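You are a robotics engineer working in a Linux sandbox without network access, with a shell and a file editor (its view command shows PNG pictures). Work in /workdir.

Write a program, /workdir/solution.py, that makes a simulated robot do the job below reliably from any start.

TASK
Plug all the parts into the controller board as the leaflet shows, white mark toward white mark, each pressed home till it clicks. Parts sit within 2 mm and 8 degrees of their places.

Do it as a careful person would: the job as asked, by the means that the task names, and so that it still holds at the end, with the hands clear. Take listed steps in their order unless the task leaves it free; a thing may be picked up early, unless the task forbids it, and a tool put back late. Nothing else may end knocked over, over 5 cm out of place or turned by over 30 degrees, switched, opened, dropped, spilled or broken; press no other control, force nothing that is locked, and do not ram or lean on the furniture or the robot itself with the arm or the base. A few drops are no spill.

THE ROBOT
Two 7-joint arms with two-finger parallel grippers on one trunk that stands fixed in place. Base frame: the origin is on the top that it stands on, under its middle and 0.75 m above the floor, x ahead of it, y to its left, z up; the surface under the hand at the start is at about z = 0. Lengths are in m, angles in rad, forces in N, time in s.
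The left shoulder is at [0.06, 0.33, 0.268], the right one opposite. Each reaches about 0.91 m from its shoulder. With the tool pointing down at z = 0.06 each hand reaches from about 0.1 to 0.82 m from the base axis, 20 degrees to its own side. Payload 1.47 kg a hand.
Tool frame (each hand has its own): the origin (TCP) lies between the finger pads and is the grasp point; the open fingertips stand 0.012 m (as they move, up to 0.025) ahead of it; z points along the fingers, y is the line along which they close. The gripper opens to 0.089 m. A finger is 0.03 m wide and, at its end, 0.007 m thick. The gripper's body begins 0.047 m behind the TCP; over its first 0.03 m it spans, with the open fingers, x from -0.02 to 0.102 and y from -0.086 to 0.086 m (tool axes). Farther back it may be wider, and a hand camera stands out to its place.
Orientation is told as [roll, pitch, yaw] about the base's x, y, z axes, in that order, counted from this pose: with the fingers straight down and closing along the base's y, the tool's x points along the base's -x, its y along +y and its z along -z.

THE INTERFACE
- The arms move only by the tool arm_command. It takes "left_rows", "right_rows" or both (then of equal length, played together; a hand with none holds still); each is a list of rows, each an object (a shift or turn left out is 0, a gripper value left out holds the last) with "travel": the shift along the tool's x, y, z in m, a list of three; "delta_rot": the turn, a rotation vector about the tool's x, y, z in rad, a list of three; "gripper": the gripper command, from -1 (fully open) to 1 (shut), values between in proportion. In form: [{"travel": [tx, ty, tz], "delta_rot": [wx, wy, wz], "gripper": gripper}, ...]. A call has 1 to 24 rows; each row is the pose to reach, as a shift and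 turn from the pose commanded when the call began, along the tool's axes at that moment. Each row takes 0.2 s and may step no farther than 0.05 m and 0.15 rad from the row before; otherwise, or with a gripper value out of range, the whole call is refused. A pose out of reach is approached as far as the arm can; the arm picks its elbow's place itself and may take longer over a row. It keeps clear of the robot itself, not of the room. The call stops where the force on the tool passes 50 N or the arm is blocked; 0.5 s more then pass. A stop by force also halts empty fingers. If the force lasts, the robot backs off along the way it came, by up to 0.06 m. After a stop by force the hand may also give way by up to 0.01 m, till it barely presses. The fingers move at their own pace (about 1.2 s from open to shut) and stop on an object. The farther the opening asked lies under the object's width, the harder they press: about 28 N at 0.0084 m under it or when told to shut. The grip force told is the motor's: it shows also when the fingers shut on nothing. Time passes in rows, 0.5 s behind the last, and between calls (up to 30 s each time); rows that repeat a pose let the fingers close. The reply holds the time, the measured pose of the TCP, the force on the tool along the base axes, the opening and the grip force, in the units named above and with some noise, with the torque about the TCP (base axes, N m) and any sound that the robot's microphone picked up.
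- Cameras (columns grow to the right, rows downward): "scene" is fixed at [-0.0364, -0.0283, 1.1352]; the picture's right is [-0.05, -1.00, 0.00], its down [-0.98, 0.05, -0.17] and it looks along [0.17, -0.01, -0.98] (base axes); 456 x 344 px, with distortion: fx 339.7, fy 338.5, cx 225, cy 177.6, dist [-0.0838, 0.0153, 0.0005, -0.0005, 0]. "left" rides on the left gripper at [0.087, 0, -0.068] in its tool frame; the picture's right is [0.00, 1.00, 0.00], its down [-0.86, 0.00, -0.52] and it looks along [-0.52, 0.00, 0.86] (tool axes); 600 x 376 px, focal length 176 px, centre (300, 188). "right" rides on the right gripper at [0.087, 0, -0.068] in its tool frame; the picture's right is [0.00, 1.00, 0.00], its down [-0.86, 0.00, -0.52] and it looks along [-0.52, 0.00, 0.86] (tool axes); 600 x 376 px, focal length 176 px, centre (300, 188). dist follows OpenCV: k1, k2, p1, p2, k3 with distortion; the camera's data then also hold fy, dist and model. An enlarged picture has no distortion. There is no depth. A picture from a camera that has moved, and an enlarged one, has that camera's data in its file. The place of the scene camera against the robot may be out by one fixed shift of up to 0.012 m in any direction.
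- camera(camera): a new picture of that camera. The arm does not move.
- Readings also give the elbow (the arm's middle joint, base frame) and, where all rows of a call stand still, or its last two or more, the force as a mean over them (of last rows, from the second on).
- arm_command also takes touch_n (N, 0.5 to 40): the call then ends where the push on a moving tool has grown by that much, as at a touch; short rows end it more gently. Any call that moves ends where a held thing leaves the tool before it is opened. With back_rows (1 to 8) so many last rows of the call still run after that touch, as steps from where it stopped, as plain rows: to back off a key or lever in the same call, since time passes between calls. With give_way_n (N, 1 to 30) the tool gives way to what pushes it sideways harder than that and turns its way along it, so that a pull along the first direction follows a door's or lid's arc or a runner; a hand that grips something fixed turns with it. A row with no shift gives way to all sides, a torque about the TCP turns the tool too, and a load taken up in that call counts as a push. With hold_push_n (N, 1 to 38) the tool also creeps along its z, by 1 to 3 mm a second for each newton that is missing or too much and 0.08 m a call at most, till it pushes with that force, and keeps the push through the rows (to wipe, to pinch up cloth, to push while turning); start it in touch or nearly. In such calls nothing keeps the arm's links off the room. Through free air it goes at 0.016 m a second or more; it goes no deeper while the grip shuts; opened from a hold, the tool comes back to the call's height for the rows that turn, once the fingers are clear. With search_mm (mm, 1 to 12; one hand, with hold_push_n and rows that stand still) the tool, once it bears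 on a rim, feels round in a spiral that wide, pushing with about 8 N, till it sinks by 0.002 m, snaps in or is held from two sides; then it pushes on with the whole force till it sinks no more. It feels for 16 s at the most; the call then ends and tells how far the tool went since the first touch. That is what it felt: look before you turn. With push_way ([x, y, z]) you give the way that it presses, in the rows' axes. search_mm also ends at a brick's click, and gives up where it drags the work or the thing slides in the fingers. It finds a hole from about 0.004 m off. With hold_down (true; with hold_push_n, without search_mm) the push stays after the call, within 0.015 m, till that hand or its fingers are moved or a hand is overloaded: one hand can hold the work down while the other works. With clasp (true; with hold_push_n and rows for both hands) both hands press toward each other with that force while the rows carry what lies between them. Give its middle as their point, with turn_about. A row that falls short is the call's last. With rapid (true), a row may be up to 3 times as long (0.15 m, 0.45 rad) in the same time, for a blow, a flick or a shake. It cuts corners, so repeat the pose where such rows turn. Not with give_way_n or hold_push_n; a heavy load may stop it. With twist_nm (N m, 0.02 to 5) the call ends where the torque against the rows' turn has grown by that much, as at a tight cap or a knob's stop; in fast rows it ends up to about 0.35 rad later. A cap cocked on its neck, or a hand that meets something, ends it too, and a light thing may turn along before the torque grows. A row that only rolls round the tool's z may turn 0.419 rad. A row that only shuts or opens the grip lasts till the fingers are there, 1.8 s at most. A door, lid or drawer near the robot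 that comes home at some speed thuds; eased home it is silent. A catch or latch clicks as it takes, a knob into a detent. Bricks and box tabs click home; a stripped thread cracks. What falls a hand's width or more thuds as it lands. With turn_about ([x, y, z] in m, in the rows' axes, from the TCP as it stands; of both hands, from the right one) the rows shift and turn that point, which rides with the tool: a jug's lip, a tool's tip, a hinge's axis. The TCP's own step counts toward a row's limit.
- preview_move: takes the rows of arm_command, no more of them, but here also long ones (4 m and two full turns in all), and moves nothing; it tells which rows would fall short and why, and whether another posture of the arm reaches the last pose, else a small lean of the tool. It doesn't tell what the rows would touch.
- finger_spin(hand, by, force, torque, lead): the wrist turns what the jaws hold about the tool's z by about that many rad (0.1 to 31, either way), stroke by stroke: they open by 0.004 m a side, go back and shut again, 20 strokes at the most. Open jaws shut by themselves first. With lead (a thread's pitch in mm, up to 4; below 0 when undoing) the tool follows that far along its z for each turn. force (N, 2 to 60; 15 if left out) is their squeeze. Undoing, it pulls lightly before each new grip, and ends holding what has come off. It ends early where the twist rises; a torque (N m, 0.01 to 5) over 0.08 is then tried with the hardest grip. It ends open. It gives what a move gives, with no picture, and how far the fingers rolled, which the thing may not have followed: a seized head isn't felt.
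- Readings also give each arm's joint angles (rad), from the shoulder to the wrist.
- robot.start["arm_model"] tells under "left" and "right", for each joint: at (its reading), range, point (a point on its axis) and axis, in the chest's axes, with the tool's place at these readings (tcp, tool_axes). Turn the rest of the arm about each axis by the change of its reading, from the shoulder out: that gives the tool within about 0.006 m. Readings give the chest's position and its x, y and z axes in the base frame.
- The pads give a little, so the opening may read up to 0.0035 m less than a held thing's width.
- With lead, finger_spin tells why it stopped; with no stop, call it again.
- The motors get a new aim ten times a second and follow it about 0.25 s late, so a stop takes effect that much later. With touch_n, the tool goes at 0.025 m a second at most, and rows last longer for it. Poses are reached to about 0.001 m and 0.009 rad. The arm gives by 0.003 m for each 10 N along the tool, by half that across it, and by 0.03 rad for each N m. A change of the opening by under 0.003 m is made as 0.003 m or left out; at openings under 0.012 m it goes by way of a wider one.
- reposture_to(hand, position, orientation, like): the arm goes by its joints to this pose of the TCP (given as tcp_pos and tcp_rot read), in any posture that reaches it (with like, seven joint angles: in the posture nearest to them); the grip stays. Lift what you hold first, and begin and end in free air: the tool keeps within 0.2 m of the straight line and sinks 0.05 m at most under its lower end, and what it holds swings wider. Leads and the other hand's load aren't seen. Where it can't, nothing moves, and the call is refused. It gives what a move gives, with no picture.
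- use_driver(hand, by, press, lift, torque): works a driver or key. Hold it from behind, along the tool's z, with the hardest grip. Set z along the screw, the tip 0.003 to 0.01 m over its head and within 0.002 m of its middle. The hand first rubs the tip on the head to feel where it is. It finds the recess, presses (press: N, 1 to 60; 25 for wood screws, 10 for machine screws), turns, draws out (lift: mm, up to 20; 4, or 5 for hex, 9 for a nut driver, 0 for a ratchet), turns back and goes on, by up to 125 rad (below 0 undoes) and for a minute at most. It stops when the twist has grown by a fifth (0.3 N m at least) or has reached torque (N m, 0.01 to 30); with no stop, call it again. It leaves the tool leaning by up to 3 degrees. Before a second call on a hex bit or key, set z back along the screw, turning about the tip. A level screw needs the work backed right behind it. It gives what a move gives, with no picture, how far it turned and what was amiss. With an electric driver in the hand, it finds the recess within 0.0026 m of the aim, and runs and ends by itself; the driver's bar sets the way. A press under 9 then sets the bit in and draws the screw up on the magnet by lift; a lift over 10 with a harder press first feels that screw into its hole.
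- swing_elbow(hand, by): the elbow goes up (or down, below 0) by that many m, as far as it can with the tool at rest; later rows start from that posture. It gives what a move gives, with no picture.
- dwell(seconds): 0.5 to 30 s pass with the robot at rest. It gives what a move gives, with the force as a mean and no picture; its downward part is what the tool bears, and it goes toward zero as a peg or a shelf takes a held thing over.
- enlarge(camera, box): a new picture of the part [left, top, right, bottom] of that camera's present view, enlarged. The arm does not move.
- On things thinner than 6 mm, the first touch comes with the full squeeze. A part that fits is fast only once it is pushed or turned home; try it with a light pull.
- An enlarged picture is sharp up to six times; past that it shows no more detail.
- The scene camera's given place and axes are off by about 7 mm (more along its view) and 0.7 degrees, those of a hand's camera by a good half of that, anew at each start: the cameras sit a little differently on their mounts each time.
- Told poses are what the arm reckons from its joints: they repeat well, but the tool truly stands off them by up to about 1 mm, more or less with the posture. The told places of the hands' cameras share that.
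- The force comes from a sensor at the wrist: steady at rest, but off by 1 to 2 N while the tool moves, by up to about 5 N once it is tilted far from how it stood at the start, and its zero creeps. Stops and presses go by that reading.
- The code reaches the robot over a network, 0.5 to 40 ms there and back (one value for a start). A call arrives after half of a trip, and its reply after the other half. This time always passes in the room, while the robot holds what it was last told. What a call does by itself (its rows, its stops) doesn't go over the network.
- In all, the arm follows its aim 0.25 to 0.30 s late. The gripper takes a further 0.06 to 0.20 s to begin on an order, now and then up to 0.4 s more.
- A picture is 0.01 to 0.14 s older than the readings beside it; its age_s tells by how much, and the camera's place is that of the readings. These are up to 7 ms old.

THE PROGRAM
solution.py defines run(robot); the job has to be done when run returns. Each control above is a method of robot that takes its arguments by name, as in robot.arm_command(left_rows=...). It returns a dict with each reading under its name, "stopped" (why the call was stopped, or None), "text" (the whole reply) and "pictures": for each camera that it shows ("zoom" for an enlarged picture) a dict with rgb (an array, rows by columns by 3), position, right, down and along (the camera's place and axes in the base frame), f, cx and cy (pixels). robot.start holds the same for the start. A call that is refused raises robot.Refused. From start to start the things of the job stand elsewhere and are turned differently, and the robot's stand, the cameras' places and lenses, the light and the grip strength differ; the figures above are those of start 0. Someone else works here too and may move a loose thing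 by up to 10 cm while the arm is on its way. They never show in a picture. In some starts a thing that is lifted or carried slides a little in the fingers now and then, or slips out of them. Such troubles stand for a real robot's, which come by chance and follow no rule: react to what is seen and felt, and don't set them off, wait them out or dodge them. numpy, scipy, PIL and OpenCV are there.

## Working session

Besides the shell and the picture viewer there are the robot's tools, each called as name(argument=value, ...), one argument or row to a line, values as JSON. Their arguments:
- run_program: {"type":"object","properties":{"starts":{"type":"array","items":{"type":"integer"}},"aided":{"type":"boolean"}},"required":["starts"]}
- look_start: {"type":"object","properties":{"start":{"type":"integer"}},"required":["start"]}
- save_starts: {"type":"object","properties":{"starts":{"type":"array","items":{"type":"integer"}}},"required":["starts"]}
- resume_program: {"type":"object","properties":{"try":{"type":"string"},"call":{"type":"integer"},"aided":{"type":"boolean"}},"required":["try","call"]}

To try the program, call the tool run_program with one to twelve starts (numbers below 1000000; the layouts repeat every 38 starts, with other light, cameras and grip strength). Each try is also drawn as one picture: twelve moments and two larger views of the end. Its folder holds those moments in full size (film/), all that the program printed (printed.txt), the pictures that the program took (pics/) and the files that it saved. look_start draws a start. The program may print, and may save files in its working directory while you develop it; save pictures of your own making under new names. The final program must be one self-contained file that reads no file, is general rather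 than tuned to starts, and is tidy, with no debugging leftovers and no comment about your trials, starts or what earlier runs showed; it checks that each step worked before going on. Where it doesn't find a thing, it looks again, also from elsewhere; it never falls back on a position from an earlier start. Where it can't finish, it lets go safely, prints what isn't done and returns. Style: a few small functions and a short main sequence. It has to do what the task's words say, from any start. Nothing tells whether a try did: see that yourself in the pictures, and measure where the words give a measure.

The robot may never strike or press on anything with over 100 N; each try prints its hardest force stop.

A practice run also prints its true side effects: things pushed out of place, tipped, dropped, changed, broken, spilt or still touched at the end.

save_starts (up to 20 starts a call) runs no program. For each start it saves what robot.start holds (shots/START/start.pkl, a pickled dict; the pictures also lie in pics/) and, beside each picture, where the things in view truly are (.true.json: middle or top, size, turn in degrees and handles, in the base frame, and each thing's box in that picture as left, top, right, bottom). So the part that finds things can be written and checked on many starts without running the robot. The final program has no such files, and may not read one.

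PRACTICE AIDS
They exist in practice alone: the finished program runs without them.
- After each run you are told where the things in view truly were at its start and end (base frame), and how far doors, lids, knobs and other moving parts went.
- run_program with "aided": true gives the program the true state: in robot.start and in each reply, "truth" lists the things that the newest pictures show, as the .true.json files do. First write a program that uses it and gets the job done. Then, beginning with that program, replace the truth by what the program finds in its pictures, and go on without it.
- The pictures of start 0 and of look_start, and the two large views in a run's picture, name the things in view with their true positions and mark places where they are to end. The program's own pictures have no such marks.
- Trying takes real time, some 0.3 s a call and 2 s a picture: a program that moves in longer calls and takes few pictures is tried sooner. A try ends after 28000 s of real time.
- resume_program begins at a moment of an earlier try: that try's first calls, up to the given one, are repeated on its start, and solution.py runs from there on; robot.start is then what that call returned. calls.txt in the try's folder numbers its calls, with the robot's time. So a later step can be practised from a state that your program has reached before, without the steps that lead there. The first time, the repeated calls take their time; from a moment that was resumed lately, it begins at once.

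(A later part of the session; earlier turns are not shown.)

```bash
cd /workdir && cat src/e_find.py
```

```text
# ---------------------------------------------------------------- telling colours

def ramp(value, zero, one):
    return np.clip((value - zero) / (one - zero), 0, 1)


def disc(radius):
    return cv2.getStructuringElement(cv2.MORPH_ELLIPSE, (2 * radius + 1,) * 2)


def white_balance(view, board):
    """The camera's colour cast, taken from the grey tray on both sides of the board."""
    spots = grid(np.r_[-0.1:0.1:0.004], np.r_[-0.35:-0.17:0.004, 0.17:0.35:0.004], [-0.012])[:, :, 0]
    rgb = view.sample(apply(board, spots))
    grey = np.median(rgb[rgb.any(2)], axis=0)
    return grey / grey.mean()


def surround(values, grain):
    """The median of values from 0 to 1.7 over a hand's width round each point of a flat picture."""
    coarse = cv2.resize(np.uint8(150 * values), None, fx=grain / 0.005, fy=grain / 0.005, interpolation=cv2.INTER_AREA)
    return cv2.resize(cv2.medianBlur(coarse, 25), values.shape[::-1]) / np.float32(150)


def read_colours(rgb, grain):
    """How much each point of a flat picture looks like each colour, like the tray and like the table (0 to 1)."""
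    hue, saturation, value = cv2.split(cv2.cvtColor(rgb, cv2.COLOR_RGB2HSV))
    tinted, shown = ramp(saturation, 0.07, 0.15), value > 0
    as_tray = np.where(shown, value * (1 + 0.38 * tinted), np.median(value[shown]) if shown.any() else 0.5)
    light, chroma = np.maximum(surround(as_tray, grain), 0.15), np.sqrt(np.ptp(rgb ** 2.2, axis=2))
    bright, glaring = value / light, np.clip(0.95 / light, 1.06, 1.25)
    vivid = ramp(saturation, 0.1, 0.2) * ramp(saturation * bright, 0.04, 0.09)
    looks = {name: vivid * ramp(np.abs((hue - own + 180) % 360 - 180), 19, 9) for name, own in HUES.items()}
    looks['green'] *= np.maximum(ramp(saturation * bright, 0.25, 0.36), ramp(saturation, 0.4, 0.52))
    looks['green'] *= ramp(chroma / (surround(chroma, grain) + 0.01), 1.05, 1.3)
    looks['white'] = ramp(saturation, 0.18, 0.08) * ramp(bright, (1 + glaring) / 2, glaring)
    looks['black'] = ramp(bright, 0.85, 0.55) * ramp(saturation * bright, 0.09, 0.04)
    looks['tray'] = (1 - tinted) * ramp(bright, 0.55, 0.85) * (1 - looks['white'])
    looks['table'] = tinted * ramp(np.abs(hue - 142), 40, 25) * ramp(bright, 0.2, 0.35) * (1 - looks['green'])
    for name, channel, operation in ('mark', rgb.min(2), cv2.MORPH_TOPHAT), ('hole', value, cv2.MORPH_BLACKHAT):
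        looks[name] = ramp(cv2.morphologyEx(channel / light, operation, disc(int(0.0045 / grain))), 0.05, 0.25)
    return {name: share * shown for name, share in looks.items()} | {'shown': shown}


def colour_scores(looks):
    """What a point adds to a match if the part shows this or that of COLOURS there."""
    white, black, tray, table = (looks[name] for name in ('white', 'black', 'tray', 'table'))
    coloured, plain = np.max([looks[name] for name in HUES], axis=0), 0.3 * white - 0.7 * (tray + table)
    return np.stack([0 * white, *(1.4 * looks[name] - 0.4 * coloured + plain for name in HUES),
                     black - 0.6 * coloured - 0.7 * table - 0.35 * tray,
                     0.7 * white + 0.2 * black - 0.6 * coloured - 0.7 * table - 0.1 * tray,
                     *(coloured + plain + 2.6 * looks[name] - 0.8 for name in ('mark', 'hole'))]).astype(np.float32)


def edge_scores(rgb, grain):
    """What an outline adds to a match where it passes between two rows, and between two columns."""
    smooth = np.sqrt(cv2.GaussianBlur(rgb, (0, 0), max(0.3 * MM / grain, 0.6)))
    steps = np.array([np.abs(np.roll(smooth, -1, axis) - smooth).max(2) for axis in (0, 1)]) * MM / grain
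    shown = cv2.erode(np.uint8(rgb.any(2)), disc(3))
    return (steps / (np.hypot(*steps) + 0.05) - 0.2) * shown * 4 * MM / grain


# ---------------------------------------------------------------- matching shapes to pictures

def sheet(corner, shape, grain):
    """A level grid of points, rows along x and columns along y."""
    return corner + grain * grid(np.arange(shape[0]), np.arange(shape[1]), [0])[:, :, 0]


def flatten(view, corner, shape, grain):
    """A view laid flat on a level sheet, freed of its colour cast."""
    return (view.sample(sheet(corner, shape, grain)) / view.arm.cast / 255).astype(np.float32)


class Patch:
    """What one view shows round a point, laid flat at that point's height."""

    def __init__(self, view, point, grain, radius=0.056):
        self.eye, self.grain, self.corner = view.camera()[:3, 3], grain, point - (radius, radius, 0)
        self.shape = (int(2 * radius / grain),) * 2
        rgb = flatten(view, self.corner, self.shape, grain)
        self.areas, self.edges = colour_scores(read_colours(rgb, grain)), edge_scores(rgb, grain)
        self.weight = (grain / MM) ** 2 * (self.eye[2] - point[2]) / np.linalg.norm(self.eye - point)

    def draw(self, kind, placed):
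        """The number of the face that the part, so placed, shows at each point of a window, and that window."""
        rays = apply(placed, kind.corners) - self.eye
        flat = (self.eye + rays * (self.corner[2] - self.eye[2]) / rays[:, 2:] - self.corner)[:, :2] / self.grain
        low, high = np.clip([flat.min(0) - 2, flat.max(0) + 3], [[0], [1]], [[self.shape[0] - 1], [self.shape[0]]]).astype(int)
        canvas, flat = np.zeros(high - low, np.uint8), ((flat - low)[:, ::-1] * 16).astype(np.int32)
        eye = (self.eye - placed[:3, 3]) @ placed[:3, :3]
        facing = ((eye - kind.corners[kind.ends[:-1]]) * kind.normals).sum(1) >= 0
        for face in np.argsort(-np.abs(kind.levels - eye[2]), kind='stable'):
            if facing[face]:
                outline = cv2.convexHull(flat[kind.ends[face]:kind.ends[face + 1]])
                cv2.fillConvexPoly(canvas, outline, int(face) + 1, shift=4)
        return canvas, (slice(None), slice(low[0], high[0]), slice(low[1], high[1]))

    def score(self, kind, placed, edges=True):
        """What speaks for the part being so placed, less what speaks against it, in square mm."""
        canvas, window = self.draw(kind, placed)
        total = np.take_along_axis(self.areas[window], kind.colours[canvas][None], 0).sum()
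        if edges:
            across, along = self.edges[window]
            total += across[:-1][canvas[1:] != canvas[:-1]].sum() + along[:, :-1][canvas[:, 1:] != canvas[:, :-1]].sum()
        return self.weight * total - 30 * (placed[2, 2] < -0.7)


def refine(kind, patches, start, step, uneven=False, edges=True):
    """The best matching pose near a start, and its score; on uneven ground the part may also rise and lean."""
    middle = apply(start, kind.middle)

    def moved(values):
        x, y, yaw, z, *lean = np.r_[values, np.zeros(3)][:6] * MM
        return (pose(middle + (x, y, z), Rotation.from_rotvec(50 * np.r_[lean, yaw]).as_matrix()) @ pose(-middle) @ start)

    def cost(values):
        return 0.6 * (values[3:] ** 2).sum() - np.mean([patch.score(kind, moved(values), edges) for patch in patches])

    count = 6 if uneven else 3
    found = minimize(cost, np.zeros(count), method='Nelder-Mead', options={
        'initial_simplex': np.vstack([np.zeros(count), step * np.eye(count)]), 'xatol': step / 10, 'fatol': 10})
    return -found.fun, moved(found.x)


def match(kind, patches, spot, floor):
    """The ways in which a part may rest with its telling colour over a spot: (score, pose), best first."""
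    def spun(rest, over, count):
        rotations = turn(2, np.arange(count) * 2 * np.pi / count) @ rest
        return [kind.resting(rotation, *(over - rotation @ (kind.spot - kind.middle))[:2], floor) for rotation in rotations]

    def best_turns(rest, over):
        scores = [(sum(patch.score(kind, guess, False) for patch in patches), guess) for guess in spun(rest, over, 24)]
        return [guess for _, guess in distinct(kind, scores)]

    rough = []
    for rest in kind.rests:
        _, centred = refine(kind, patches, best_turns(rest, spot)[0], 4, edges=False)
        rough += [refine(kind, patches, guess, 2, edges=False) for guess in best_turns(rest, apply(centred, kind.spot))[:3]]
    fine = distinct(kind, [refine(kind, patches, placed, 1.5) for _, placed in sorted(rough, key=lambda entry: -entry[0])[:6]])
    return distinct(kind, fine + [refine(kind, patches, spun(placed[:3, :3], apply(placed, kind.spot), 2)[1], 2)
                                  for _, placed in fine[:2]])


def distinct(kind, matches):
    kept = []
    for score, placed in sorted(matches, key=lambda entry: -entry[0]):
        if not any(kind.alike(placed, other) for _, other in kept):
            kept.append((score, placed))
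    return kept


# ---------------------------------------------------------------- the map of the table

CORNER, CELLS = np.array([-0.15, -1.0, 0]), (1000, 2000)
TRAY_SIZE, TRAY_FLOOR, TRAY_RIM = np.array([0.277, 0.84]), 0.005, 0.009
HOLDERS = [(0, -0.2155), (-0.0845, -0.3645)]
ROBOT_FEET = [((0.06, 0.33), 0.075, 0.34), ((0.06, -0.33), 0.075, 0.34), ((-0.03, 0), 0.07, 1.0), ((0.03, 0), 0.055, 0.11)]


def cells(points):
    """The map's row and column under each point."""
    index = np.clip(np.rint((points[..., :2] - CORNER[:2]) / MM).astype(int), 0, np.subtract(CELLS, 1))
    return index[..., 0], index[..., 1]


def stamp(heights, points, height):
    """Raise the map to a height within the outline of some points."""
    outline = cv2.convexHull(np.c_[cells(points)[::-1]].astype(np.int32))
    left, top, width, depth = cv2.boundingRect(outline)
    window = heights[top:top + depth, left:left + width]
    np.maximum(window, cv2.fillConvexPoly(np.zeros_like(window), outline - (left, top), height), out=window)


def rectangle(frame, size, middle=(0, 0)):
    return apply(frame, np.c_[middle + np.array([(1, 1), (1, -1), (-1, -1), (-1, 1)]) * size / 2, np.zeros(4)])


def find_tray(table, board):
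    """The pose at which the tray's outline has the table's colour just outside it and not just inside."""
    def outline(size):
        corners = rectangle(np.eye(4), size)
        return np.linspace(corners, np.roll(corners, 1, axis=0), 60).reshape(-1, 3)

    def contrast(frame):
        return table[cells(apply(frame, outer))].mean() - table[cells(apply(frame, inner))].mean()

    outer, inner, tray = outline(TRAY_SIZE + 0.006), outline(TRAY_SIZE - 0.006), board
    for step, count in ((0.004, 6), (0.001, 3)):
        steps = step * np.arange(-count, count + 1)
        tray = max((nudged(tray, (x, y, 2 * yaw)) for x, y, yaw in product(steps, repeat=3)), key=contrast)
    return tray


def overview(view, height):
    """The colours that a view shows at each second cell of the map."""
    return read_colours(flatten(view, CORNER + height * UP, np.array(CELLS) // 2, 2 * MM), 2 * MM)


def map_ground(views, board):
    """The heights of all that is no part and not the board, and where table or tray lie open."""
    table = np.float32([cv2.resize(cv2.blur(overview(view, 0.004)['table'], (3, 3)), CELLS[::-1]) for view in views])
    tray = find_tray(table.mean(0), board)
    heights = np.zeros(CELLS, np.float32)
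    stamp(heights, rectangle(tray, TRAY_SIZE + 0.002), TRAY_RIM)
    level = cv2.morphologyEx(np.uint8(table.max(0) > 0.6), cv2.MORPH_OPEN, disc(4)) | (heights > 0)
    labels = cv2.connectedComponents(level)[1]
    level = cv2.morphologyEx(np.uint8(labels == labels[cells(tray[:3, 3])]), cv2.MORPH_CLOSE, disc(28))
    heights[cv2.erode(np.uint8(heights > 0), np.ones((15, 15), np.uint8)) > 0] = TRAY_FLOOR
    for holder in HOLDERS:
        stamp(heights, rectangle(tray, (0.013, 0.037), holder), 0.017)
    # What else stands on the table is taken for a steep slope that goes on rising away from the robot.
    standing = cv2.fillConvexPoly(np.zeros_like(level), cv2.convexHull(cv2.findNonZero(level)), 1) > level
    standing = cv2.morphologyEx(np.uint8(standing), cv2.MORPH_OPEN, disc(12))
    depth = cv2.distanceTransform(standing, cv2.DIST_L2, 3)
    far = cells(tray[:3, 3])[0]
    depth[far:] = np.maximum.accumulate(standing[far:]).cumsum(0)
    heights = np.maximum(heights, np.minimum(2 * MM * depth + 0.01 * (depth > 0), 0.28))
    for middle, radius, height in ROBOT_FEET:
        stamp(heights, middle + radius * turn(2, np.arange(24) * np.pi / 12)[:, :2, 0], height)
    return heights, (level > 0) & (heights < 0.02)


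def colour_spots(views, colours, allowed, height):
    """The middles of the blobs of some colours, where no view shows bare ground; steep views count most."""
    points = sheet(CORNER + height * UP, np.array(CELLS) // 2, 2 * MM)
    shares, total, bare = dict.fromkeys(colours, 0), 1e-6, 0
    for view in views:
        looks, rays = overview(view, height), view.camera()[:3, 3] - points
        weight = looks['shown'] * (rays[..., 2] / np.linalg.norm(rays, axis=2)) ** 4
        shares = {colour: share + weight * looks[colour] for colour, share in shares.items()}
        total, bare = total + weight, np.maximum(bare, cv2.erode(looks['table'] + looks['tray'], disc(1)))
    for colour, share in shares.items():
        blobs = cv2.GaussianBlur(share / total * (1 - 0.7 * bare), (0, 0), 3)
        peaks = np.argwhere((blobs == cv2.dilate(blobs, disc(9))) & (blobs > 0.12) & allowed[::2, ::2])
        for peak in sorted(peaks, key=lambda peak: -blobs[tuple(peak)])[:10]:
            near = tuple(np.clip(peak + grid(*[np.arange(-12, 13)] * 2).reshape(-1, 2), 0, np.subtract(blobs.shape, 1)).T)
            yield colour, np.average(points[near], 0, np.maximum(blobs[near] - blobs[tuple(peak)] / 2, 0))


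def nearest_patches(views, spot):
    """The patches round a spot of the three nearest views that show it."""
    clear = [view for view in views if view.sample(sheet(spot - (0.01, 0.01, 0), (2, 2), 0.02)).any(2).all()]
    clear.sort(key=lambda view: np.linalg.norm(view.camera()[:3, 3] - spot))
    return [Patch(view, spot, 0.7 * MM) for view in clear[:3]]


class Part:
    """A part as last seen, with the close views of it; its margin tells how much better that pose matched than others."""

    def __init__(self, kind, placed, margin=0):
        self.kind, self.pose, self.margin, self.patches = kind, placed, margin, []

    def middle(self):
        return apply(self.pose, self.kind.middle)

    def corners(self):
        return apply(self.pose, self.kind.corners)

    def near(self, other):
        return np.linalg.norm((self.middle() - other.middle())[:2]) < 0.024


def share_out(sightings, kinds):
    """One part for each of the listed kinds, so chosen among (score, part) that they match best in all."""
    sites = {}
    for score, part in sorted(sightings, key=lambda entry: -entry[0]):
        site = sites.setdefault(next((first for first in sites if part.near(first)), part), {})
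        site.setdefault(part.kind, (score, part))
    table = [[site.get(kind, (0, None)) for kind in kinds] for site in sites.values()]
    scores = np.reshape([[score for score, _ in row] for row in table], (len(table), len(kinds)))
    return [table[i][j][1] for i, j in zip(*linear_sum_assignment(-scores)) if scores[i, j]]


class Bench:
    """The map of what stands on the table, with the board and the parts as last seen."""

    def __init__(self, ground, level, board, seated):
        self.ground, self.level, self.seated, self.loose = ground, level, seated, []
        self.place(board)

    def place(self, board):
        self.board, self.fixed = board, self.ground.copy()
        stamp(self.fixed, rectangle(board, BOARD_SIZE), BOARD_TOP)
        for kind, x, y in SOCKETS:
            size = (0.017, 0.017) if kind is KNOB else kind.size[:2] + 0.005
            stamp(self.fixed, rectangle(board, size, (x * MM, y * MM)), BOARD_TOP + kind.rim)

    def plugged(self):
        return [Part(socket.kind, socket.seat(self.board)) for socket in self.seated]

    def heights(self, without=None):
        heights = self.fixed.copy()
        for part in self.loose + self.plugged():
            if part is not without:
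                stamp(heights, part.corners(), part.corners()[:, 2].max())
        return heights

    def ground_under(self, kind, placed, margin=0):
        """The heights under a part and a margin round it."""
        spots = kind.middle + (kind.size / 2 + margin) * grid(*[np.linspace(-1, 1, 15)] * 3).reshape(-1, 3)
        return self.fixed[cells(apply(placed, spots))]

    def uneven(self, part):
        """Whether a part may be leaning on something."""
        heights = self.ground_under(part.kind, part.pose, MM)
        return np.ptp(heights) > MM or heights.max() > BOARD_TOP + MM

    def identify(self, kind, patches, spot):
        """The part of this kind that the patches show best near a spot, and its score."""
        floor = min(np.percentile(self.ground_under(kind, pose(spot)), 30), 0.023)
        matches = match(kind, patches, spot, floor)
        if len(patches) > 1 and self.uneven(Part(kind, matches[0][1])):
            matches = distinct(kind, matches + [refine(kind, patches, placed, 2, True) for _, placed in matches[:4]])
        return matches[0][0], Part(kind, matches[0][1], matches[0][0] - max((score for score, _ in matches[1:]), default=0))

    def sightings(self, views, kinds, allowed, height):
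        """The parts of these kinds, at about a height, that two or more views show and none denies: (score, part)."""
        for colour, spot in colour_spots(views, {kind.colour for kind in kinds}, allowed, height):
            patches = nearest_patches(views, spot)
            for kind in dict.fromkeys(kinds) if len(patches) > 1 else []:
                if kind.colour == colour:
                    score, part = self.identify(kind, patches, spot)
                    if score > 0.5 * kind.area and all(patch.score(kind, part.pose) > -0.1 * kind.area for patch in patches):
                        yield score, part

    def seek(self, views, first_views, first_board):
        """Find the parts that are not seated. Those that are missing round the board are sought on it, where
        sockets look much like parts; so only that counts which the first views of the board did not show."""
        kinds, on_board = [socket.kind for socket in SOCKETS if socket not in self.seated], self.fixed > self.ground
        found = list(self.sightings(views, kinds, self.level & ~on_board, 0.012))
        missing = Counter(kinds) - Counter(part.kind for part in share_out(found, kinds))
        for score, part in self.sightings(views, missing, on_board & (self.heights() == self.fixed), 0.033):
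            then = Part(part.kind, first_board @ np.linalg.inv(self.board) @ part.pose)
            score -= np.mean([patch.score(part.kind, then.pose) for patch in nearest_patches(first_views, then.middle())] or 0)
            if score > 0.5 * part.kind.area:
                found.append((score, part))
        self.loose = share_out([(score, part) for score, part in found if not any(map(part.near, self.plugged()))], kinds)

    def inspect(self, part, view):
        """Fit a part anew with one more close view; tell whether that view shows it."""
        spot = apply(part.pose, part.kind.spot)
        part.patches = [Patch(view, spot, 0.4 * MM), *part.patches[:3]]
        seen = self.identify(part.kind, part.patches, spot)[1]
        score, part.pose = refine(part.kind, part.patches[:1], seen.pose, 1)
        part.margin = seen.margin
        return score > 0.5 * part.kind.area

    def doubtful(self, part):
        """Whether a part needs another close view, from elsewhere."""
        return len(part.patches) < (3 if part.margin < 25 else 2 if self.uneven(part) else 1)
```

```bash
cd /workdir && cat dev/hooks.py; cat dev/x4.py; cat dev/ld.py; cat lg.sh mk.sh; nproc; free -g
```

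```text
# ======== dev logging (not part of the final program)
import pickle, time, re, traceback
np.set_printoptions(precision=1, suppress=True, linewidth=200)
LOG = open('log.txt', 'w'); NOW = [0]; TRUTH = [None]; NPIC = [0]; BOARD = [None]
def log(*a): print(f'{NOW[0]:6.1f}', *a, file=LOG, flush=True)
class Spy:
    def __init__(s, r): s.r, s.start, s.Refused, s.n = r, r.start, r.Refused, 0
    def __getattr__(s, name):
        def f(**k):
            s.n += 1
            try: rep = getattr(s.r, name)(**k)
            except s.Refused as e: log('  REFUSED', name, e, np.array(k.get('like', [])), np.array(k.get('position', [])) * 1e3); raise
            NOW[0] = rep.get('time_s', NOW[0]); TRUTH[0] = rep.get('truth', TRUTH[0])
            side = k.get('hand') or ('left' if 'left_rows' in k else 'right' if 'right_rows' in k else None)
            extra = ' | '.join(l for l in rep['text'].split('\n') if not re.match(r'(time_s|left_|right_|chest|\w+ joints allow)', l))
            if name in ('arm_command', 'reposture_to'):
                o = {a: b for a, b in k.items() if a in ('touch_n', 'hold_push_n', 'search_mm')}
                log(f'  #{s.n} {name[:3]} {side[0]}', np.array(rep[side + '_tcp_pos']) * 1e3, 'F', np.array(rep[side + '_force']), f"w {rep[side + '_grip_width'] * 1e3:.1f}", o or '',
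                    str(np.array(rep[side + '_joint angles'])) + ('*' if np.abs(np.array(rep[side + '_joint angles']) - k['like']).max() > .3 else '') if 'like' in k else '', rep['stopped'] or '', extra[:300])
            elif name == 'preview_move' and 'every row' not in extra: log('  preview', extra[:300])
            return rep
        return f
def pdesc(p):
    T = p.pose; d = T[:3, 0] if T[2, 2] > .7 else T[:3, 2]
    return f"{p.kind.name} {p.middle() * 1e3} tilt {np.degrees(np.arccos(np.clip(T[2, 2], -1, 1))):.0f} dir {np.degrees(np.arctan2(d[1], d[0])):.0f} up {'xyz'[np.abs(T[2, :3]).argmax()]} m {p.margin:.0f}"
def tdesc(T): return f"({T[:3, 3] * 1e3} tilt {np.degrees(np.arcsin(np.clip(-T[2, 0], -1, 1))):.0f} yaw {np.degrees(np.arctan2(-T[0, 1], T[1, 1])):.0f})"
def near_truth(point):
    if not TRUTH[0]: return ''
    T = TRUTH[0]; T = T['things'] if isinstance(T, dict) and 'things' in T else T
    if isinstance(T, dict): T = [t for v in T.values() for t in (v['things'] if isinstance(v, dict) else v)]
    T = [t for t in T if 'centre' in t]
    if not T: return ''
    t = min(T, key=lambda t: np.linalg.norm(t['centre'] - point)); return f"TRUE {t['name'][:12]} err {(point - t['centre']) * 1e3} yaw {t.get('yaw')} tilt {t.get('tilt')}"
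def hook(owner, name, after=None, before=None):
    f = owner[name] if isinstance(owner, dict) else getattr(owner, name)
    def g(*a, **k):
        t = time.process_time()
        if before: before(*a, **k)
        try: r = f(*a, **k)
        except Trouble as e: log('!!', name, type(e).__name__, e if not isinstance(e, Barred) else tdesc(e.args[1])); raise
        if after: after(r, time.process_time() - t, *a, **k)
        return r
    owner.__setitem__(name, g) if isinstance(owner, dict) else setattr(owner, name, g)
def dump(name, views):
    pickle.dump([(v.arm.side, v.arm.mount, v.arm.cast, BOARD[0], v.told, v.focal, v.centre, cv2.imencode('.png', v.rgb)[1]) for v in views], open(name, 'wb'))
def shot(view, tag):
    NPIC[0] += 1; dump(f'v{NPIC[0]:03}_{tag}.pkl', [view]); return NPIC[0]
def after_seek(r, t, b, views, *first):
    BOARD[0] = b.board
    dump(f'survey{int(NOW[0])}.pkl', views); log(f'SEEK {t:.0f}s', len(b.loose), 'board', b.board[:3, 3] * 1e3)
    pickle.dump((b.ground, b.level, b.board, [(p.kind.name, p.pose) for p in b.loose], [SOCKETS.index(s) for s in b.seated]), open(f'bench{int(NOW[0])}.pkl', 'wb'))
    for p in b.loose: log('    ', pdesc(p))
hook(Bench, 'seek', after_seek)
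hook(Bench, 'inspect', lambda r, t, b, p, v: log(f'INSPECT v{shot(v, "part")} {t:.1f}s', r, pdesc(p), 'q', np.array([a.score(p.kind, p.pose) / p.kind.area for a in p.patches]), near_truth(p.middle())))
hook(Planner, 'plan', lambda s, t, P: log(f'PLAN {t:.1f}s', P.kind.name, s and f"{s.grip.arm.side} c {s.cost:.1f} w {s.grip.width * 1e3:.1f} {tdesc(P.part.pose @ np.linalg.inv(s.grip.hold))} -> {'SEAT' if s.seats else 'spot'} {tdesc(s.goal @ np.linalg.inv(s.grip.hold))}"))
OLD = [None, None]
def after_sight(r, t, view, board, point):
    if r is not None: BOARD[0] = r
    log(f'SIGHT v{shot(view, "board")}', r is not None and (len(match_marks(view, find_marks(view, .15), r)[1]), (apply(r @ np.linalg.inv(board), point) - point) * 1e3),
        near_truth(apply(view.arm.tool, view.arm.load.min(0) / 2 + view.arm.load.max(0) / 2)) if len(view.arm.load) else '')
hook(globals(), 'sight_board', after_sight)
hook(Arm, 'insert', lambda r, t, arm, tool, depth: log('INSERT', r, 'click' if arm.clicked else 'silent', (arm.tool - tool)[:3, 3] * 1e3), lambda arm, tool, depth: log('HOME', tool[:3, 3] * 1e3))
def before_take(job, part, grip): OLD[1:] = [grip, part]; log('TAKE', part.kind.name)
hook(Job, 'take', None, before_take)
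hook(globals(), 'calibrate', lambda r, t, arm, views, b: log('CAL', arm.side, arm.mount[:3, 3] * 1e3, rotvec(arm.mount[:3, :3]) * 1e3, r is not None and r[:3, 3] * 1e3))
for _n in ('advance', 'survey'): hook(Job, _n)
hook(Job, 'press', None, lambda j, arm, s: log('PRESS top', (s.seat(j.bench.board)[2, 3] + s.kind.size[2] + reach(0)) * 1e3))
hook(Job, 'put_back', None, lambda *a: log('PUTBACK'))
hook(Job, 'fill', lambda r, t, job, s: log('FILLED', s.kind.name, s in job.seated))
_run = run
def run(robot):
    try: _run(Spy(robot))
    except Exception: log(traceback.format_exc()); raise


# probe of the sockets
RAW = {}
_note = Arm.note
def note(self, reply):
    RAW.update(reply); return _note(self, reply)
Arm.note = note
def show(arm, tool, tag):
    s = arm.side
    log('  X', tag, (arm.tool - tool)[:3, 3] * 1e3, 'F', np.array(RAW[s + '_force']), 'Tq', np.array(RAW[s + '_ft_torque']) * 1e3, 'rot', rotvec(arm.tool[:3, :3] @ tool[:3, :3].T) * 1e3, RAW['stopped'] and RAW['stopped'][-150:])
def peck(arm, tool, depth, x, y):
    t = pose((x * MM, y * MM, 0)) @ tool
    arm.move(raised(t, depth + 0.002)); arm.move(raised(t, -0.003), 0.0015, touch_n=4); show(arm, tool, f'peck {x} {y}')
    r = (arm.tool - tool)[:3, 3] * 1e3
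    arm.move(raised(arm.tool, (depth + 0.002) - r[2] * MM))
    return r
def insert(self, tool, depth):
    self.move(raised(tool, depth + 0.004), touch_n=5); self.rest()
    R = [peck(self, tool, depth, x, y) for x, y in ((0, 0), (-1, 0), (0, -1), (1, 0), (0, 1), (-1, -1), (1, -1), (1, 1), (-1, 1))]
    b = min(R, key=lambda r: r[2])
    R += [peck(self, tool, depth, b[0] + x, b[1] + y) for x, y in ((.5, 0), (1.5, 0), (-.5, 0), (-1.5, 0), (0, .5), (0, 1.5), (0, -.5), (0, -1.5))]
    b = np.mean([r for r in R if r[2] < b[2] + .6], axis=0)
    for _ in range(3):
        t = pose((b[0] * MM, b[1] * MM, 0)) @ tool
        self.move(raised(t, depth + 0.002)); self.move(raised(t, -0.003), 0.0015, touch_n=4); show(self, tool, 'in')
        if (self.tool - tool)[2, 3] * 1e3 < b[2] + .8: break
    way = (-self.tool[2, :3]).tolist()
    self.command([{}] * 6, hold_push_n=10, push_way=way); show(self, tool, 'P10'); log(RAW['text'])
    self.rest(); show(self, tool, 'rest')
    try:
        self.command([{}] * 8, hold_push_n=15, push_way=way, give_way_n=1); show(self, tool, 'P15 give'); log(RAW['text'][:200])
        self.rest(); show(self, tool, 'rest')
    except self.robot.Refused as e: log(e)
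    for force in (15, 15, 27, 27):
        if self.clicked: break
        F = np.array(RAW[self.side + '_force']) * (1, 1, 0)
        self.command([{'travel': (self.tool[:3, :3].T @ F * 0.00015).tolist()}] * 6, hold_push_n=force, push_way=way); show(self, tool, f'P{force} comp')
    self.rest(); show(self, tool, 'rest')
    return True
Arm.insert = insert
def run(robot):
    job = Job(Spy(robot))
    for i in (5, 8, 16, 3):
        try:
            job.stale and job.survey()
            for _ in range(8):
                job.advance(SOCKETS[i])
                if any(a.clicked for a in job.arms): break
        except Trouble as e: log('trouble', e)
        for a in job.arms: a.clicked = False
        job.seated.append(SOCKETS[i])
import glob,pickle,sys,json,time
for f in sorted(glob.glob('/workdir/src/[a-h]_*.py')): exec(compile(open(f).read(),f,'exec'))
np.set_printoptions(precision=2,suppress=True,linewidth=170)
class FakeArm:
    def __init__(s,side): s.side,s.mount,s.board=side,np.eye(4),None; s.joints=np.array([0,0,0,2,0,1.2,0.])
    def hovers(s,t): return False
    def parked(s): return False
def load(n):
    A={s:FakeArm(s) for s in SIDES}
    V=[View(A[s],p,cv2.imdecode(im,1)) for s,p,im in pickle.load(open(sorted(glob.glob(f'/workdir/runs/01[01]_start{n}/out.pkl'))[-1],'rb'))]
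    return A,V
def truth(n):
    T={}
    for c in ['scene','left','right']:
        for t in json.load(open(f'/workdir/shots/{n}/pics/000_{c}.true.json'))['things']: T[(t['name'],tuple(t['centre']))]=t
    return list(T.values())
def save(im,n='a'): cv2.imwrite(f'/tmp/{n}.png',np.ascontiguousarray(im[...,::-1]) if im.ndim==3 else im)
def cal(n,pr=False):
    A,V=load(n)
    for k,s in enumerate(SIDES):
        W=V[5*k:5*k+5]; b=find_board(W[0],find_marks(W[0],.2)); c=0; A[s].board=calibrate(A[s],W,raised(b,BOARD_TOP-b[2,3]))
        if pr:
            M=[match_marks(v,find_marks(v,.08),A[s].board) for v in W]
            print(n,s,c,[len(m[1]) for m in M],np.array([np.abs(mark_errors([m],A[s].board)).mean()*.2 for m in M if len(m[1])]),A[s].mount[:3,3]*1000,rotvec(A[s].mount[:3,:3])*1000,A[s].board[:2,3]*1000,round(np.degrees(rotvec(A[s].board[:3,:3])[2]),2))
    return A,[V[i] for i in (0,4,5,9)]
def warp(v,P):
    uv=v.project(P).astype('f4'); return cv2.remap(v.rgb,uv[...,0],uv[...,1],cv2.INTER_LINEAR)
NAMES={'plug-in relay':RELAY,'smoothing capacitor':CAPACITOR,'two-way terminal plug':PLUGS[0],'three-way terminal plug':PLUGS[1],'four-way terminal plug':PLUGS[2],'yellow plug-in fuse':FUSES[0],'red plug-in fuse':FUSES[1],'motor driver module':DRIVER,'processor module':PROCESSOR,'plug-in buzzer':BUZZER,'display module':DISPLAY,'orange pointer knob':KNOB}
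def desc(p):
    T=p.pose; up=T[2,2]>.7; d=T[:3,0] if up else T[:3,2]
    return f"{p.kind.name[:9]:9} {(p.middle()*1e3).round(1)} tilt {np.degrees(np.arccos(np.clip(T[2,2],-1,1))):.0f} dir {np.degrees(np.arctan2(d[1],d[0])):.0f} up {'xyz'[np.abs(T[2,:3]).argmax()]} m {p.margin:.0f}"
def overlay(v,p,r=.04,g=.0004):
    m=p.middle(); P=Patch(v,m,g,r); im=v.sample(sheet(P.corner,P.shape,g)).copy(); c=np.zeros(P.shape,'u1'); d,w=P.draw(p.kind,p.pose); c[w[1:]]=d
    e=(c!=np.roll(c,1,0))|(c!=np.roll(c,1,1)); im[e]=im[e]//2+(127,0,127); return im[::-1,::-1]
KINDS={s.kind.name:s.kind for s in SOCKETS}
def bench(run,i=0):
    f=sorted(glob.glob(f'/workdir/runs/{run}'+('' if run[-1]=='/' else '*/')+'bench*.pkl'),key=lambda f:int(f.split('bench')[1][:-4]))[i]
    ground,level,B,P,*S=pickle.load(open(f,'rb')); b=Bench(ground,level,B,[SOCKETS[i] for i in sum(S,[])]); b.loose=[Part(KINDS[k],T) for k,T in P]; return b
def TP(p,tilt,yaw): return pose(np.array(p)*MM,turn(2,np.radians(yaw))@turn(1,-np.radians(tilt))@DOWN)
def arm_at(side,q,w=.089,board=None):
    a=Arm.__new__(Arm); a.side=side; a.joints=np.array(q,float); a.tool=pose(*forward(side,a.joints)[2:]); a.width=w; a.load=np.zeros((0,3)); g=a.sign=SIDES[side]; a.home=viewpoint((0.2,0.6*g,0.47),0.6*g,0.2); a.board=board; return a
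def views(pat):
    out=[]
    for f in sorted(glob.glob('/workdir/runs/'+pat)):
        for side,mount,cast,board,told,focal,centre,im in pickle.load(open(f,'rb')):
            v=View.__new__(View); v.arm=FakeArm(side); v.arm.mount,v.arm.cast,v.arm.board=mount,cast,board; v.told,v.focal,v.centre,v.rgb=told,focal,centre,cv2.imdecode(im,1); out.append(v)
    return out
def getbench(n):
    if glob.glob(f'/workdir/runs/017_start{n}/bench*'): return bench(f'017_start{n}/')
    ground,level,B,P=pickle.load(open(f'/tmp/bench{n}.pkl','rb')); b=Bench(ground,level,B,[]); b.loose=[Part(list(NAMES.values())[k],T) for k,T in P]; return b
def compare(n,b,tol=3):
    T=[t for t in truth(n%38) if t['name'] in NAMES]; seen=set()
    for p in b.loose:
        t=min(T,key=lambda t:np.linalg.norm(t['centre']-p.middle())); e=(p.middle()-t['centre'])*1e3
        if np.linalg.norm(e)<20: seen.add(id(t))
        if np.linalg.norm(e)<20 and (NAMES[t['name']] is not p.kind or np.linalg.norm(e)>tol): print(' ',n,desc(p),'|',t['name'],e.round(1),t['yaw'],t['tilt'])
    for t in T:
        if id(t) not in seen and not any(np.linalg.norm(np.subtract(t['centre'],u['centre']))<.01 for u in T if id(u) in seen): print(' ',n,'MISSED',t['name'],t['centre'],t['yaw'],t['tilt'])
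#!/bin/bash
# lg.sh RUN [from] [to]: log between times
awk -v a=${2:-0} -v b=${3:-1e9} '$1+0>=a && $1+0<=b' /workdir/runs/$1*/log.txt | sed "s/  */ /g; s/\[ /[/g; s/^ //; s/{'touch_n': /T/; s/{'hold_push_n': /P/; s/'search_mm': /S/; s/stopped in row [0-9]* ([a-z]* hand): the force on the tool changed by as much as was asked[^|]*/TOUCH /g; s/stopped in row [0-9]* ([a-z]* hand): it sank and bears again, or is held from two sides/SANK/g; s/the [a-z]* tool went since the first touch//; s/; the commanded pose is now the measured one//g; s/ arm / /; s/reposture_to it found no way there; nothing moved//" | grep -v '^[0-9.]* [a-z0-9 -]* \[.*\] tilt [0-9]* dir' | cut -c1-${W:-200}
#!/bin/bash
# mk.sh [extra dev files]: builds solution.py
cd /workdir; cat src/[a-h]_*.py "$@" > solution.py; python -c "import ast;ast.parse(open('solution.py').read())"; wc -l solution.py
2
               total        used        free      shared  buff/cache   available
Mem:               3           0           3           0           0           3
Swap:              0           0           0
```

```bash
cd /workdir && ls runs | tail -12; for r in runs/019_*; do echo == $r; grep -E "  X |HOME|TAKE" $r/log.txt | grep -v peck | sed 's/  */ /g; s/\[ /[/g' | cut -c1-150; done
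```

```text
017_start37
017_start4
018_start0
018_start14
018_start16
018_start2
018_start21
018_start3
018_start5
018_start7
019_start2
019_start3
== runs/019_start2
 97.5 TAKE relay
 125.7 TAKE relay
 200.7 X in [-0.9 -0.2 1.2] F [0.1 -0.2 0.5] Tq [-10. -20. 20.] rot [0. 2. -2.8] row 7 (right hand): the force on the tool changed by as much as was a
 202.5 X P10 [-0.9 -0.2 1.2] F [-3.7 -3.4 10.6] Tq [-40. 60. 0.] rot [0. 0. -2.8] None
 203.5 X rest [-0.9 -0.2 1.2] F [-3.7 -3.3 10.7] Tq [-50. 60. -10.] rot [0. 2. -2.8] None
 205.6 X P15 give [-0.8 -0.1 1.2] F [-1.1 0.1 13.8] Tq [70. 120. -60.] rot [0. 0. 4.2] None
 206.6 X rest [-0.8 -0.1 1.2] F [-1.2 -0.1 13.8] Tq [90. 90. -60.] rot [0. 0. 4.2] None
 208.4 X P15 comp [-0.8 -0.1 1.2] F [-0.2 -0.5 15.6] Tq [50. 150. -50.] rot [0. 0. 4.2] None
 210.1 X P15 comp [-0.8 -0.1 1.2] F [0.8 0.3 13. ] Tq [60. 120. -30.] rot [0. 0. 4.2] None
 211.8 X P27 comp [-0.8 -0.1 1.2] F [-3.8 -4. 26. ] Tq [0. 240. -30.] rot [0. 0. 6.2] None
 213.6 X P27 comp [-0.7 0. 1.2] F [-3.9 -4.2 26.1] Tq [20. 240. -20.] rot [0. 0. 6.2] None
 214.6 X rest [-0.7 0. 1.2] F [-3.9 -4. 26.1] Tq [0. 230. -20.] rot [0. 0. 6.2] None
 239.1 TAKE capacitor
 273.2 TAKE capacitor
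 345.2 X in [0.5 0.5 0.5] F [-0.2 -0.5 0.8] Tq [60. -40. 10.] rot [-5. 2.6 -5.1] row 6 (right hand): the force on the tool changed by as much as was a
 346.9 X P10 [1. 0. 0.3] F [-1.6 -0.1 8.3] Tq [180. 40. 20.] rot [-1.9 3.2 -4.4] None
 347.9 X rest [1. 0. 0.3] F [-1.7 -0.1 8.2] Tq [170. 0. 20.] rot [-3.7 2.2 -3.4] None
 350.1 X P15 give [0.3 0.1 -0.8] F [0.2 -0.1 11.7] Tq [120. 100. 10.] rot [3.1 -1.5 -0.8] None
 351.1 X rest [0.3 0.1 -0.8] F [0. -0.2 11.7] Tq [140. 100. -30.] rot [4. -3.1 -3.5] None
 352.1 X rest [0.3 0. -0.8] F [0. -0.1 11.6] Tq [130. 90. -30.] rot [4. -3.1 -3.5] None
 359.9 TAKE display
 427.2 X in [-1. -0.2 0.7] F [0.4 0. 0. ] Tq [-30. 50. 20.] rot [-0. -4. 0.4] row 6 (right hand): the force on the tool changed by as much as was aske
 428.9 X P10 [-0.8 0. 0.4] F [-1.9 -2.9 9. ] Tq [-110. 190. 60.] rot [-2. 0. -0.6] None
 429.9 X rest [-0.8 0. 0.4] F [-1.8 -2.7 8.9] Tq [-130. 190. 60.] rot [-2. 0. -0.6] None
 432.0 X P15 give [-1. -0.2 0.3] F [0. -1.4 15.6] Tq [-180. 220. 20.] rot [2. -5. -0.6] None
 433.1 X rest [-1. -0.2 0.3] F [-0.1 -1.3 15.5] Tq [-190. 200. 20.] rot [2. -5. -0.6] None
 434.8 X P15 comp [-0.9 -0.4 0.3] F [-0.8 0.4 14.8] Tq [-140. 230. 50.] rot [3. -5. -0.6] None
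 436.5 X P15 comp [-0.9 -0.4 0.3] F [-0.7 0.4 14.8] Tq [-140. 240. 50.] rot [3. -5. -0.6] None
 438.3 X P27 comp [-1.1 -0.3 -1. ] F [-3.4 -5.3 27.3] Tq [-310. 200. 60.] rot [-0. -7. -0.6] None
 439.3 X rest [-1.1 -0.3 -1. ] F [-3.5 -5.2 27.1] Tq [-330. 160. 60.] rot [-0. -9. -0.6] None
 485.5 TAKE yellow fuse
 539.9 TAKE yellow fuse
 607.8 X in [1.2 -1.3 8.1] F [0.3 -0.2 -0.3] Tq [20. 10. 30.] rot [-7.8 -3.4 -2.4] row 3 (left hand): the force on the tool changed by as much as was 
 610.0 X in [0.1 -1.5 7.1] F [0.6 -0.6 1.1] Tq [50. 30. 30.] rot [1.7 -1.4 -1.9] row 5 (left hand): the force on the tool changed by as much as was as
 612.5 X in [-0.1 -1.1 6.2] F [0.4 -1.3 -0.9] Tq [-10. 0. 0.] rot [-2.6 -3.4 -2.4] row 6 (left hand): the force on the tool changed by as much as was 
 614.2 X P10 [0.1 -1.3 5.8] F [-2.6 3.6 10. ] Tq [190. -40. 120.] rot [-7.8 -1.5 10.6] None
 615.2 X rest [0.1 -1.3 5.8] F [-2.6 3.5 9.9] Tq [210. -70. 130.] rot [-7.8 -1.5 10.6] None
 617.4 X P15 give [-0.9 -0.6 3.8] F [-1.2 0.5 13.6] Tq [130. -170. 110.] rot [-17.1 -19.5 0.9] None
 618.4 X rest [-0.9 -0.6 3.8] F [-1.3 0.7 13.8] Tq [120. -160. 90.] rot [-17.1 -19.5 0.9] None
 620.1 X P15 comp [-0.9 -0.5 3.7] F [-1.5 1.5 15.9] Tq [170. -200. 90.] rot [-17. -21.5 0.9] None
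 621.9 X P15 comp [-0.9 -0.5 3.7] F [-0.9 0.6 14.4] Tq [140. -190. 100.] rot [-17. -21.5 0.9] None
 623.6 X P27 comp [0.4 -0.4 -4. ] F [-3. 5.5 23.6] Tq [180. -360. 200.] rot [-17.7 -29.6 7.3] None
 624.6 X rest [0.5 -0.4 -4. ] F [-2.8 5.2 23.2] Tq [210. -360. 210.] rot [-17.7 -29.6 5.3] None
== runs/019_start3
 121.0 TAKE relay
 149.0 TAKE relay
 218.2 X in [0. -0.2 3.8] F [0.1 0. 0.4] Tq [10. 10. 0.] rot [2. 0. 5.] row 4 (right hand): the force on the tool changed by as much as was asked; the
 220.0 X P10 [0.3 0.2 3.7] F [-2.4 -4.9 8.7] Tq [-100. 80. -50.] rot [2. 0. 3.] None
 221.0 X rest [0.3 0.2 3.7] F [-2.2 -4.9 8.8] Tq [-90. 90. -40.] rot [2. 0. 3.] None
 223.2 X P15 give [0.1 -0.1 3.6] F [-0.2 -1.9 14.9] Tq [-40. 40. -10.] rot [12. -7. 2.9] None
 224.2 X rest [0.1 -0.1 3.6] F [-0.3 -2. 15. ] Tq [-40. 40. -10.] rot [12. -6.9 4.9] None
 225.9 X P15 comp [-0.2 -0.3 3.6] F [0.4 -0.1 13.9] Tq [20. 20. 10.] rot [16. -6.9 4.9] None
 227.7 X P15 comp [0.1 -0.2 3.6] F [-0.8 -0.8 15.7] Tq [-10. 50. 0.] rot [16. -6.9 4.9] None
 229.4 X P27 comp [0.1 -0.1 3.5] F [-3.4 -7.6 27.1] Tq [-170. 100. -70.] rot [14. -7.9 3.9] None
 231.2 X P27 comp [0.1 -0.1 3.4] F [-2.6 -5.6 26.1] Tq [-140. 110. -70.] rot [18. -8.9 2.9] None
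 232.2 X rest [0.1 -0.1 3.4] F [-2.7 -5.5 26.1] Tq [-140. 100. -60.] rot [18. -8.9 2.9] None
 272.5 TAKE capacitor
 311.7 TAKE capacitor
 388.5 X in [0.7 0.2 0.9] F [-0.1 -0.3 0.3] Tq [0. 10. 20.] rot [-1. -0. 3.] row 7 (right hand): the force on the tool changed by as much as was asked
 390.2 X P10 [0.7 0.2 0.8] F [-2.8 -3.8 8.8] Tq [-100. 80. 20.] rot [-1. -0. 3.] None
 391.3 X rest [0.7 0.3 0.9] F [-2.8 -3.8 8.7] Tq [-110. 80. 0.] rot [-1. -0. 3.] None
 393.4 X P15 give [0.5 0.1 0.9] F [-0.3 0.4 14. ] Tq [-180. 30. 0.] rot [3. -7. 3.] None
 394.4 X rest [0.5 0.1 0.9] F [-0.2 0.4 13.9] Tq [-170. 40. 0.] rot [3. -7. 3.] None
 396.2 X P15 comp [0.6 0.2 0.9] F [-1.5 -2.4 16.7] Tq [-260. 70. 10.] rot [0. -7. 3.] None
 397.9 X P15 comp [0.5 0.2 0.9] F [-0.8 -0.5 15.8] Tq [-190. 60. 0.] rot [2. -7. 3.] None
 399.7 X P27 comp [0.6 0.3 0.8] F [-4.4 -5.1 26.5] Tq [-390. 160. -10.] rot [-2. -7. 3.] None
 401.5 X P27 comp [0.5 0.3 0.9] F [-2.7 -3.5 26.9] Tq [-420. 130. -10.] rot [0. -10. 4.] None
 402.5 X rest [0.5 0.3 0.9] F [-2.7 -3.6 26.9] Tq [-410. 130. -10.] rot [0. -10. 4.] None
 441.7 TAKE yellow fuse
 484.1 TAKE yellow fuse
 556.7 X in [0.5 -0.8 6.9] F [-0.1 1. 1.5] Tq [-160. 20. -70.] rot [-2.6 -1.4 0.6] row 5 (right hand): the force on the tool changed by as much as was
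 558.4 X P10 [0.3 -1. 5.4] F [-2.4 -0.1 9.8] Tq [-190. -110. -130.] rot [1.7 -7.4 -1.9] None
 559.4 X rest [0.3 -1. 5.4] F [-2.4 -0.2 9.8] Tq [-170. -100. -120.] rot [1.7 -7.4 -1.9] None
 561.6 X P15 give [0.2 -0.9 2.7] F [-0.6 1.9 12.6] Tq [-270. -200. -140.] rot [2.6 -12.4 -5.4] None
 562.6 X rest [0.2 -0.9 2.7] F [-0.6 1.8 12.5] Tq [-250. -200. -150.] rot [4.3 -10.4 -4.4] None
 564.4 X P15 comp [0.2 -0.9 2.6] F [-1.2 1.1 14.6] Tq [-270. -200. -90.] rot [4.3 -12.4 -4.4] None
 566.1 X P15 comp [0.1 -0.8 2.5] F [-0.8 -0.3 15.3] Tq [-290. -240. -90.] rot [1.7 -15.4 -5.9] None
 567.9 X P27 comp [0. -0.7 2.4] F [-5. -4.2 27.2] Tq [-390. -360. -120.] rot [3.4 -21.4 -7.9] None
 569.6 X P27 comp [0.1 -0.7 2.3] F [-3.9 -2.5 26.4] Tq [-390. -340. -130.] rot [3.4 -21.4 -7.9] None
 570.6 X rest [0.1 -0.7 2.3] F [-3.8 -2.5 26.3] Tq [-350. -340. -120.] rot [3.4 -21.4 -7.9] None
```

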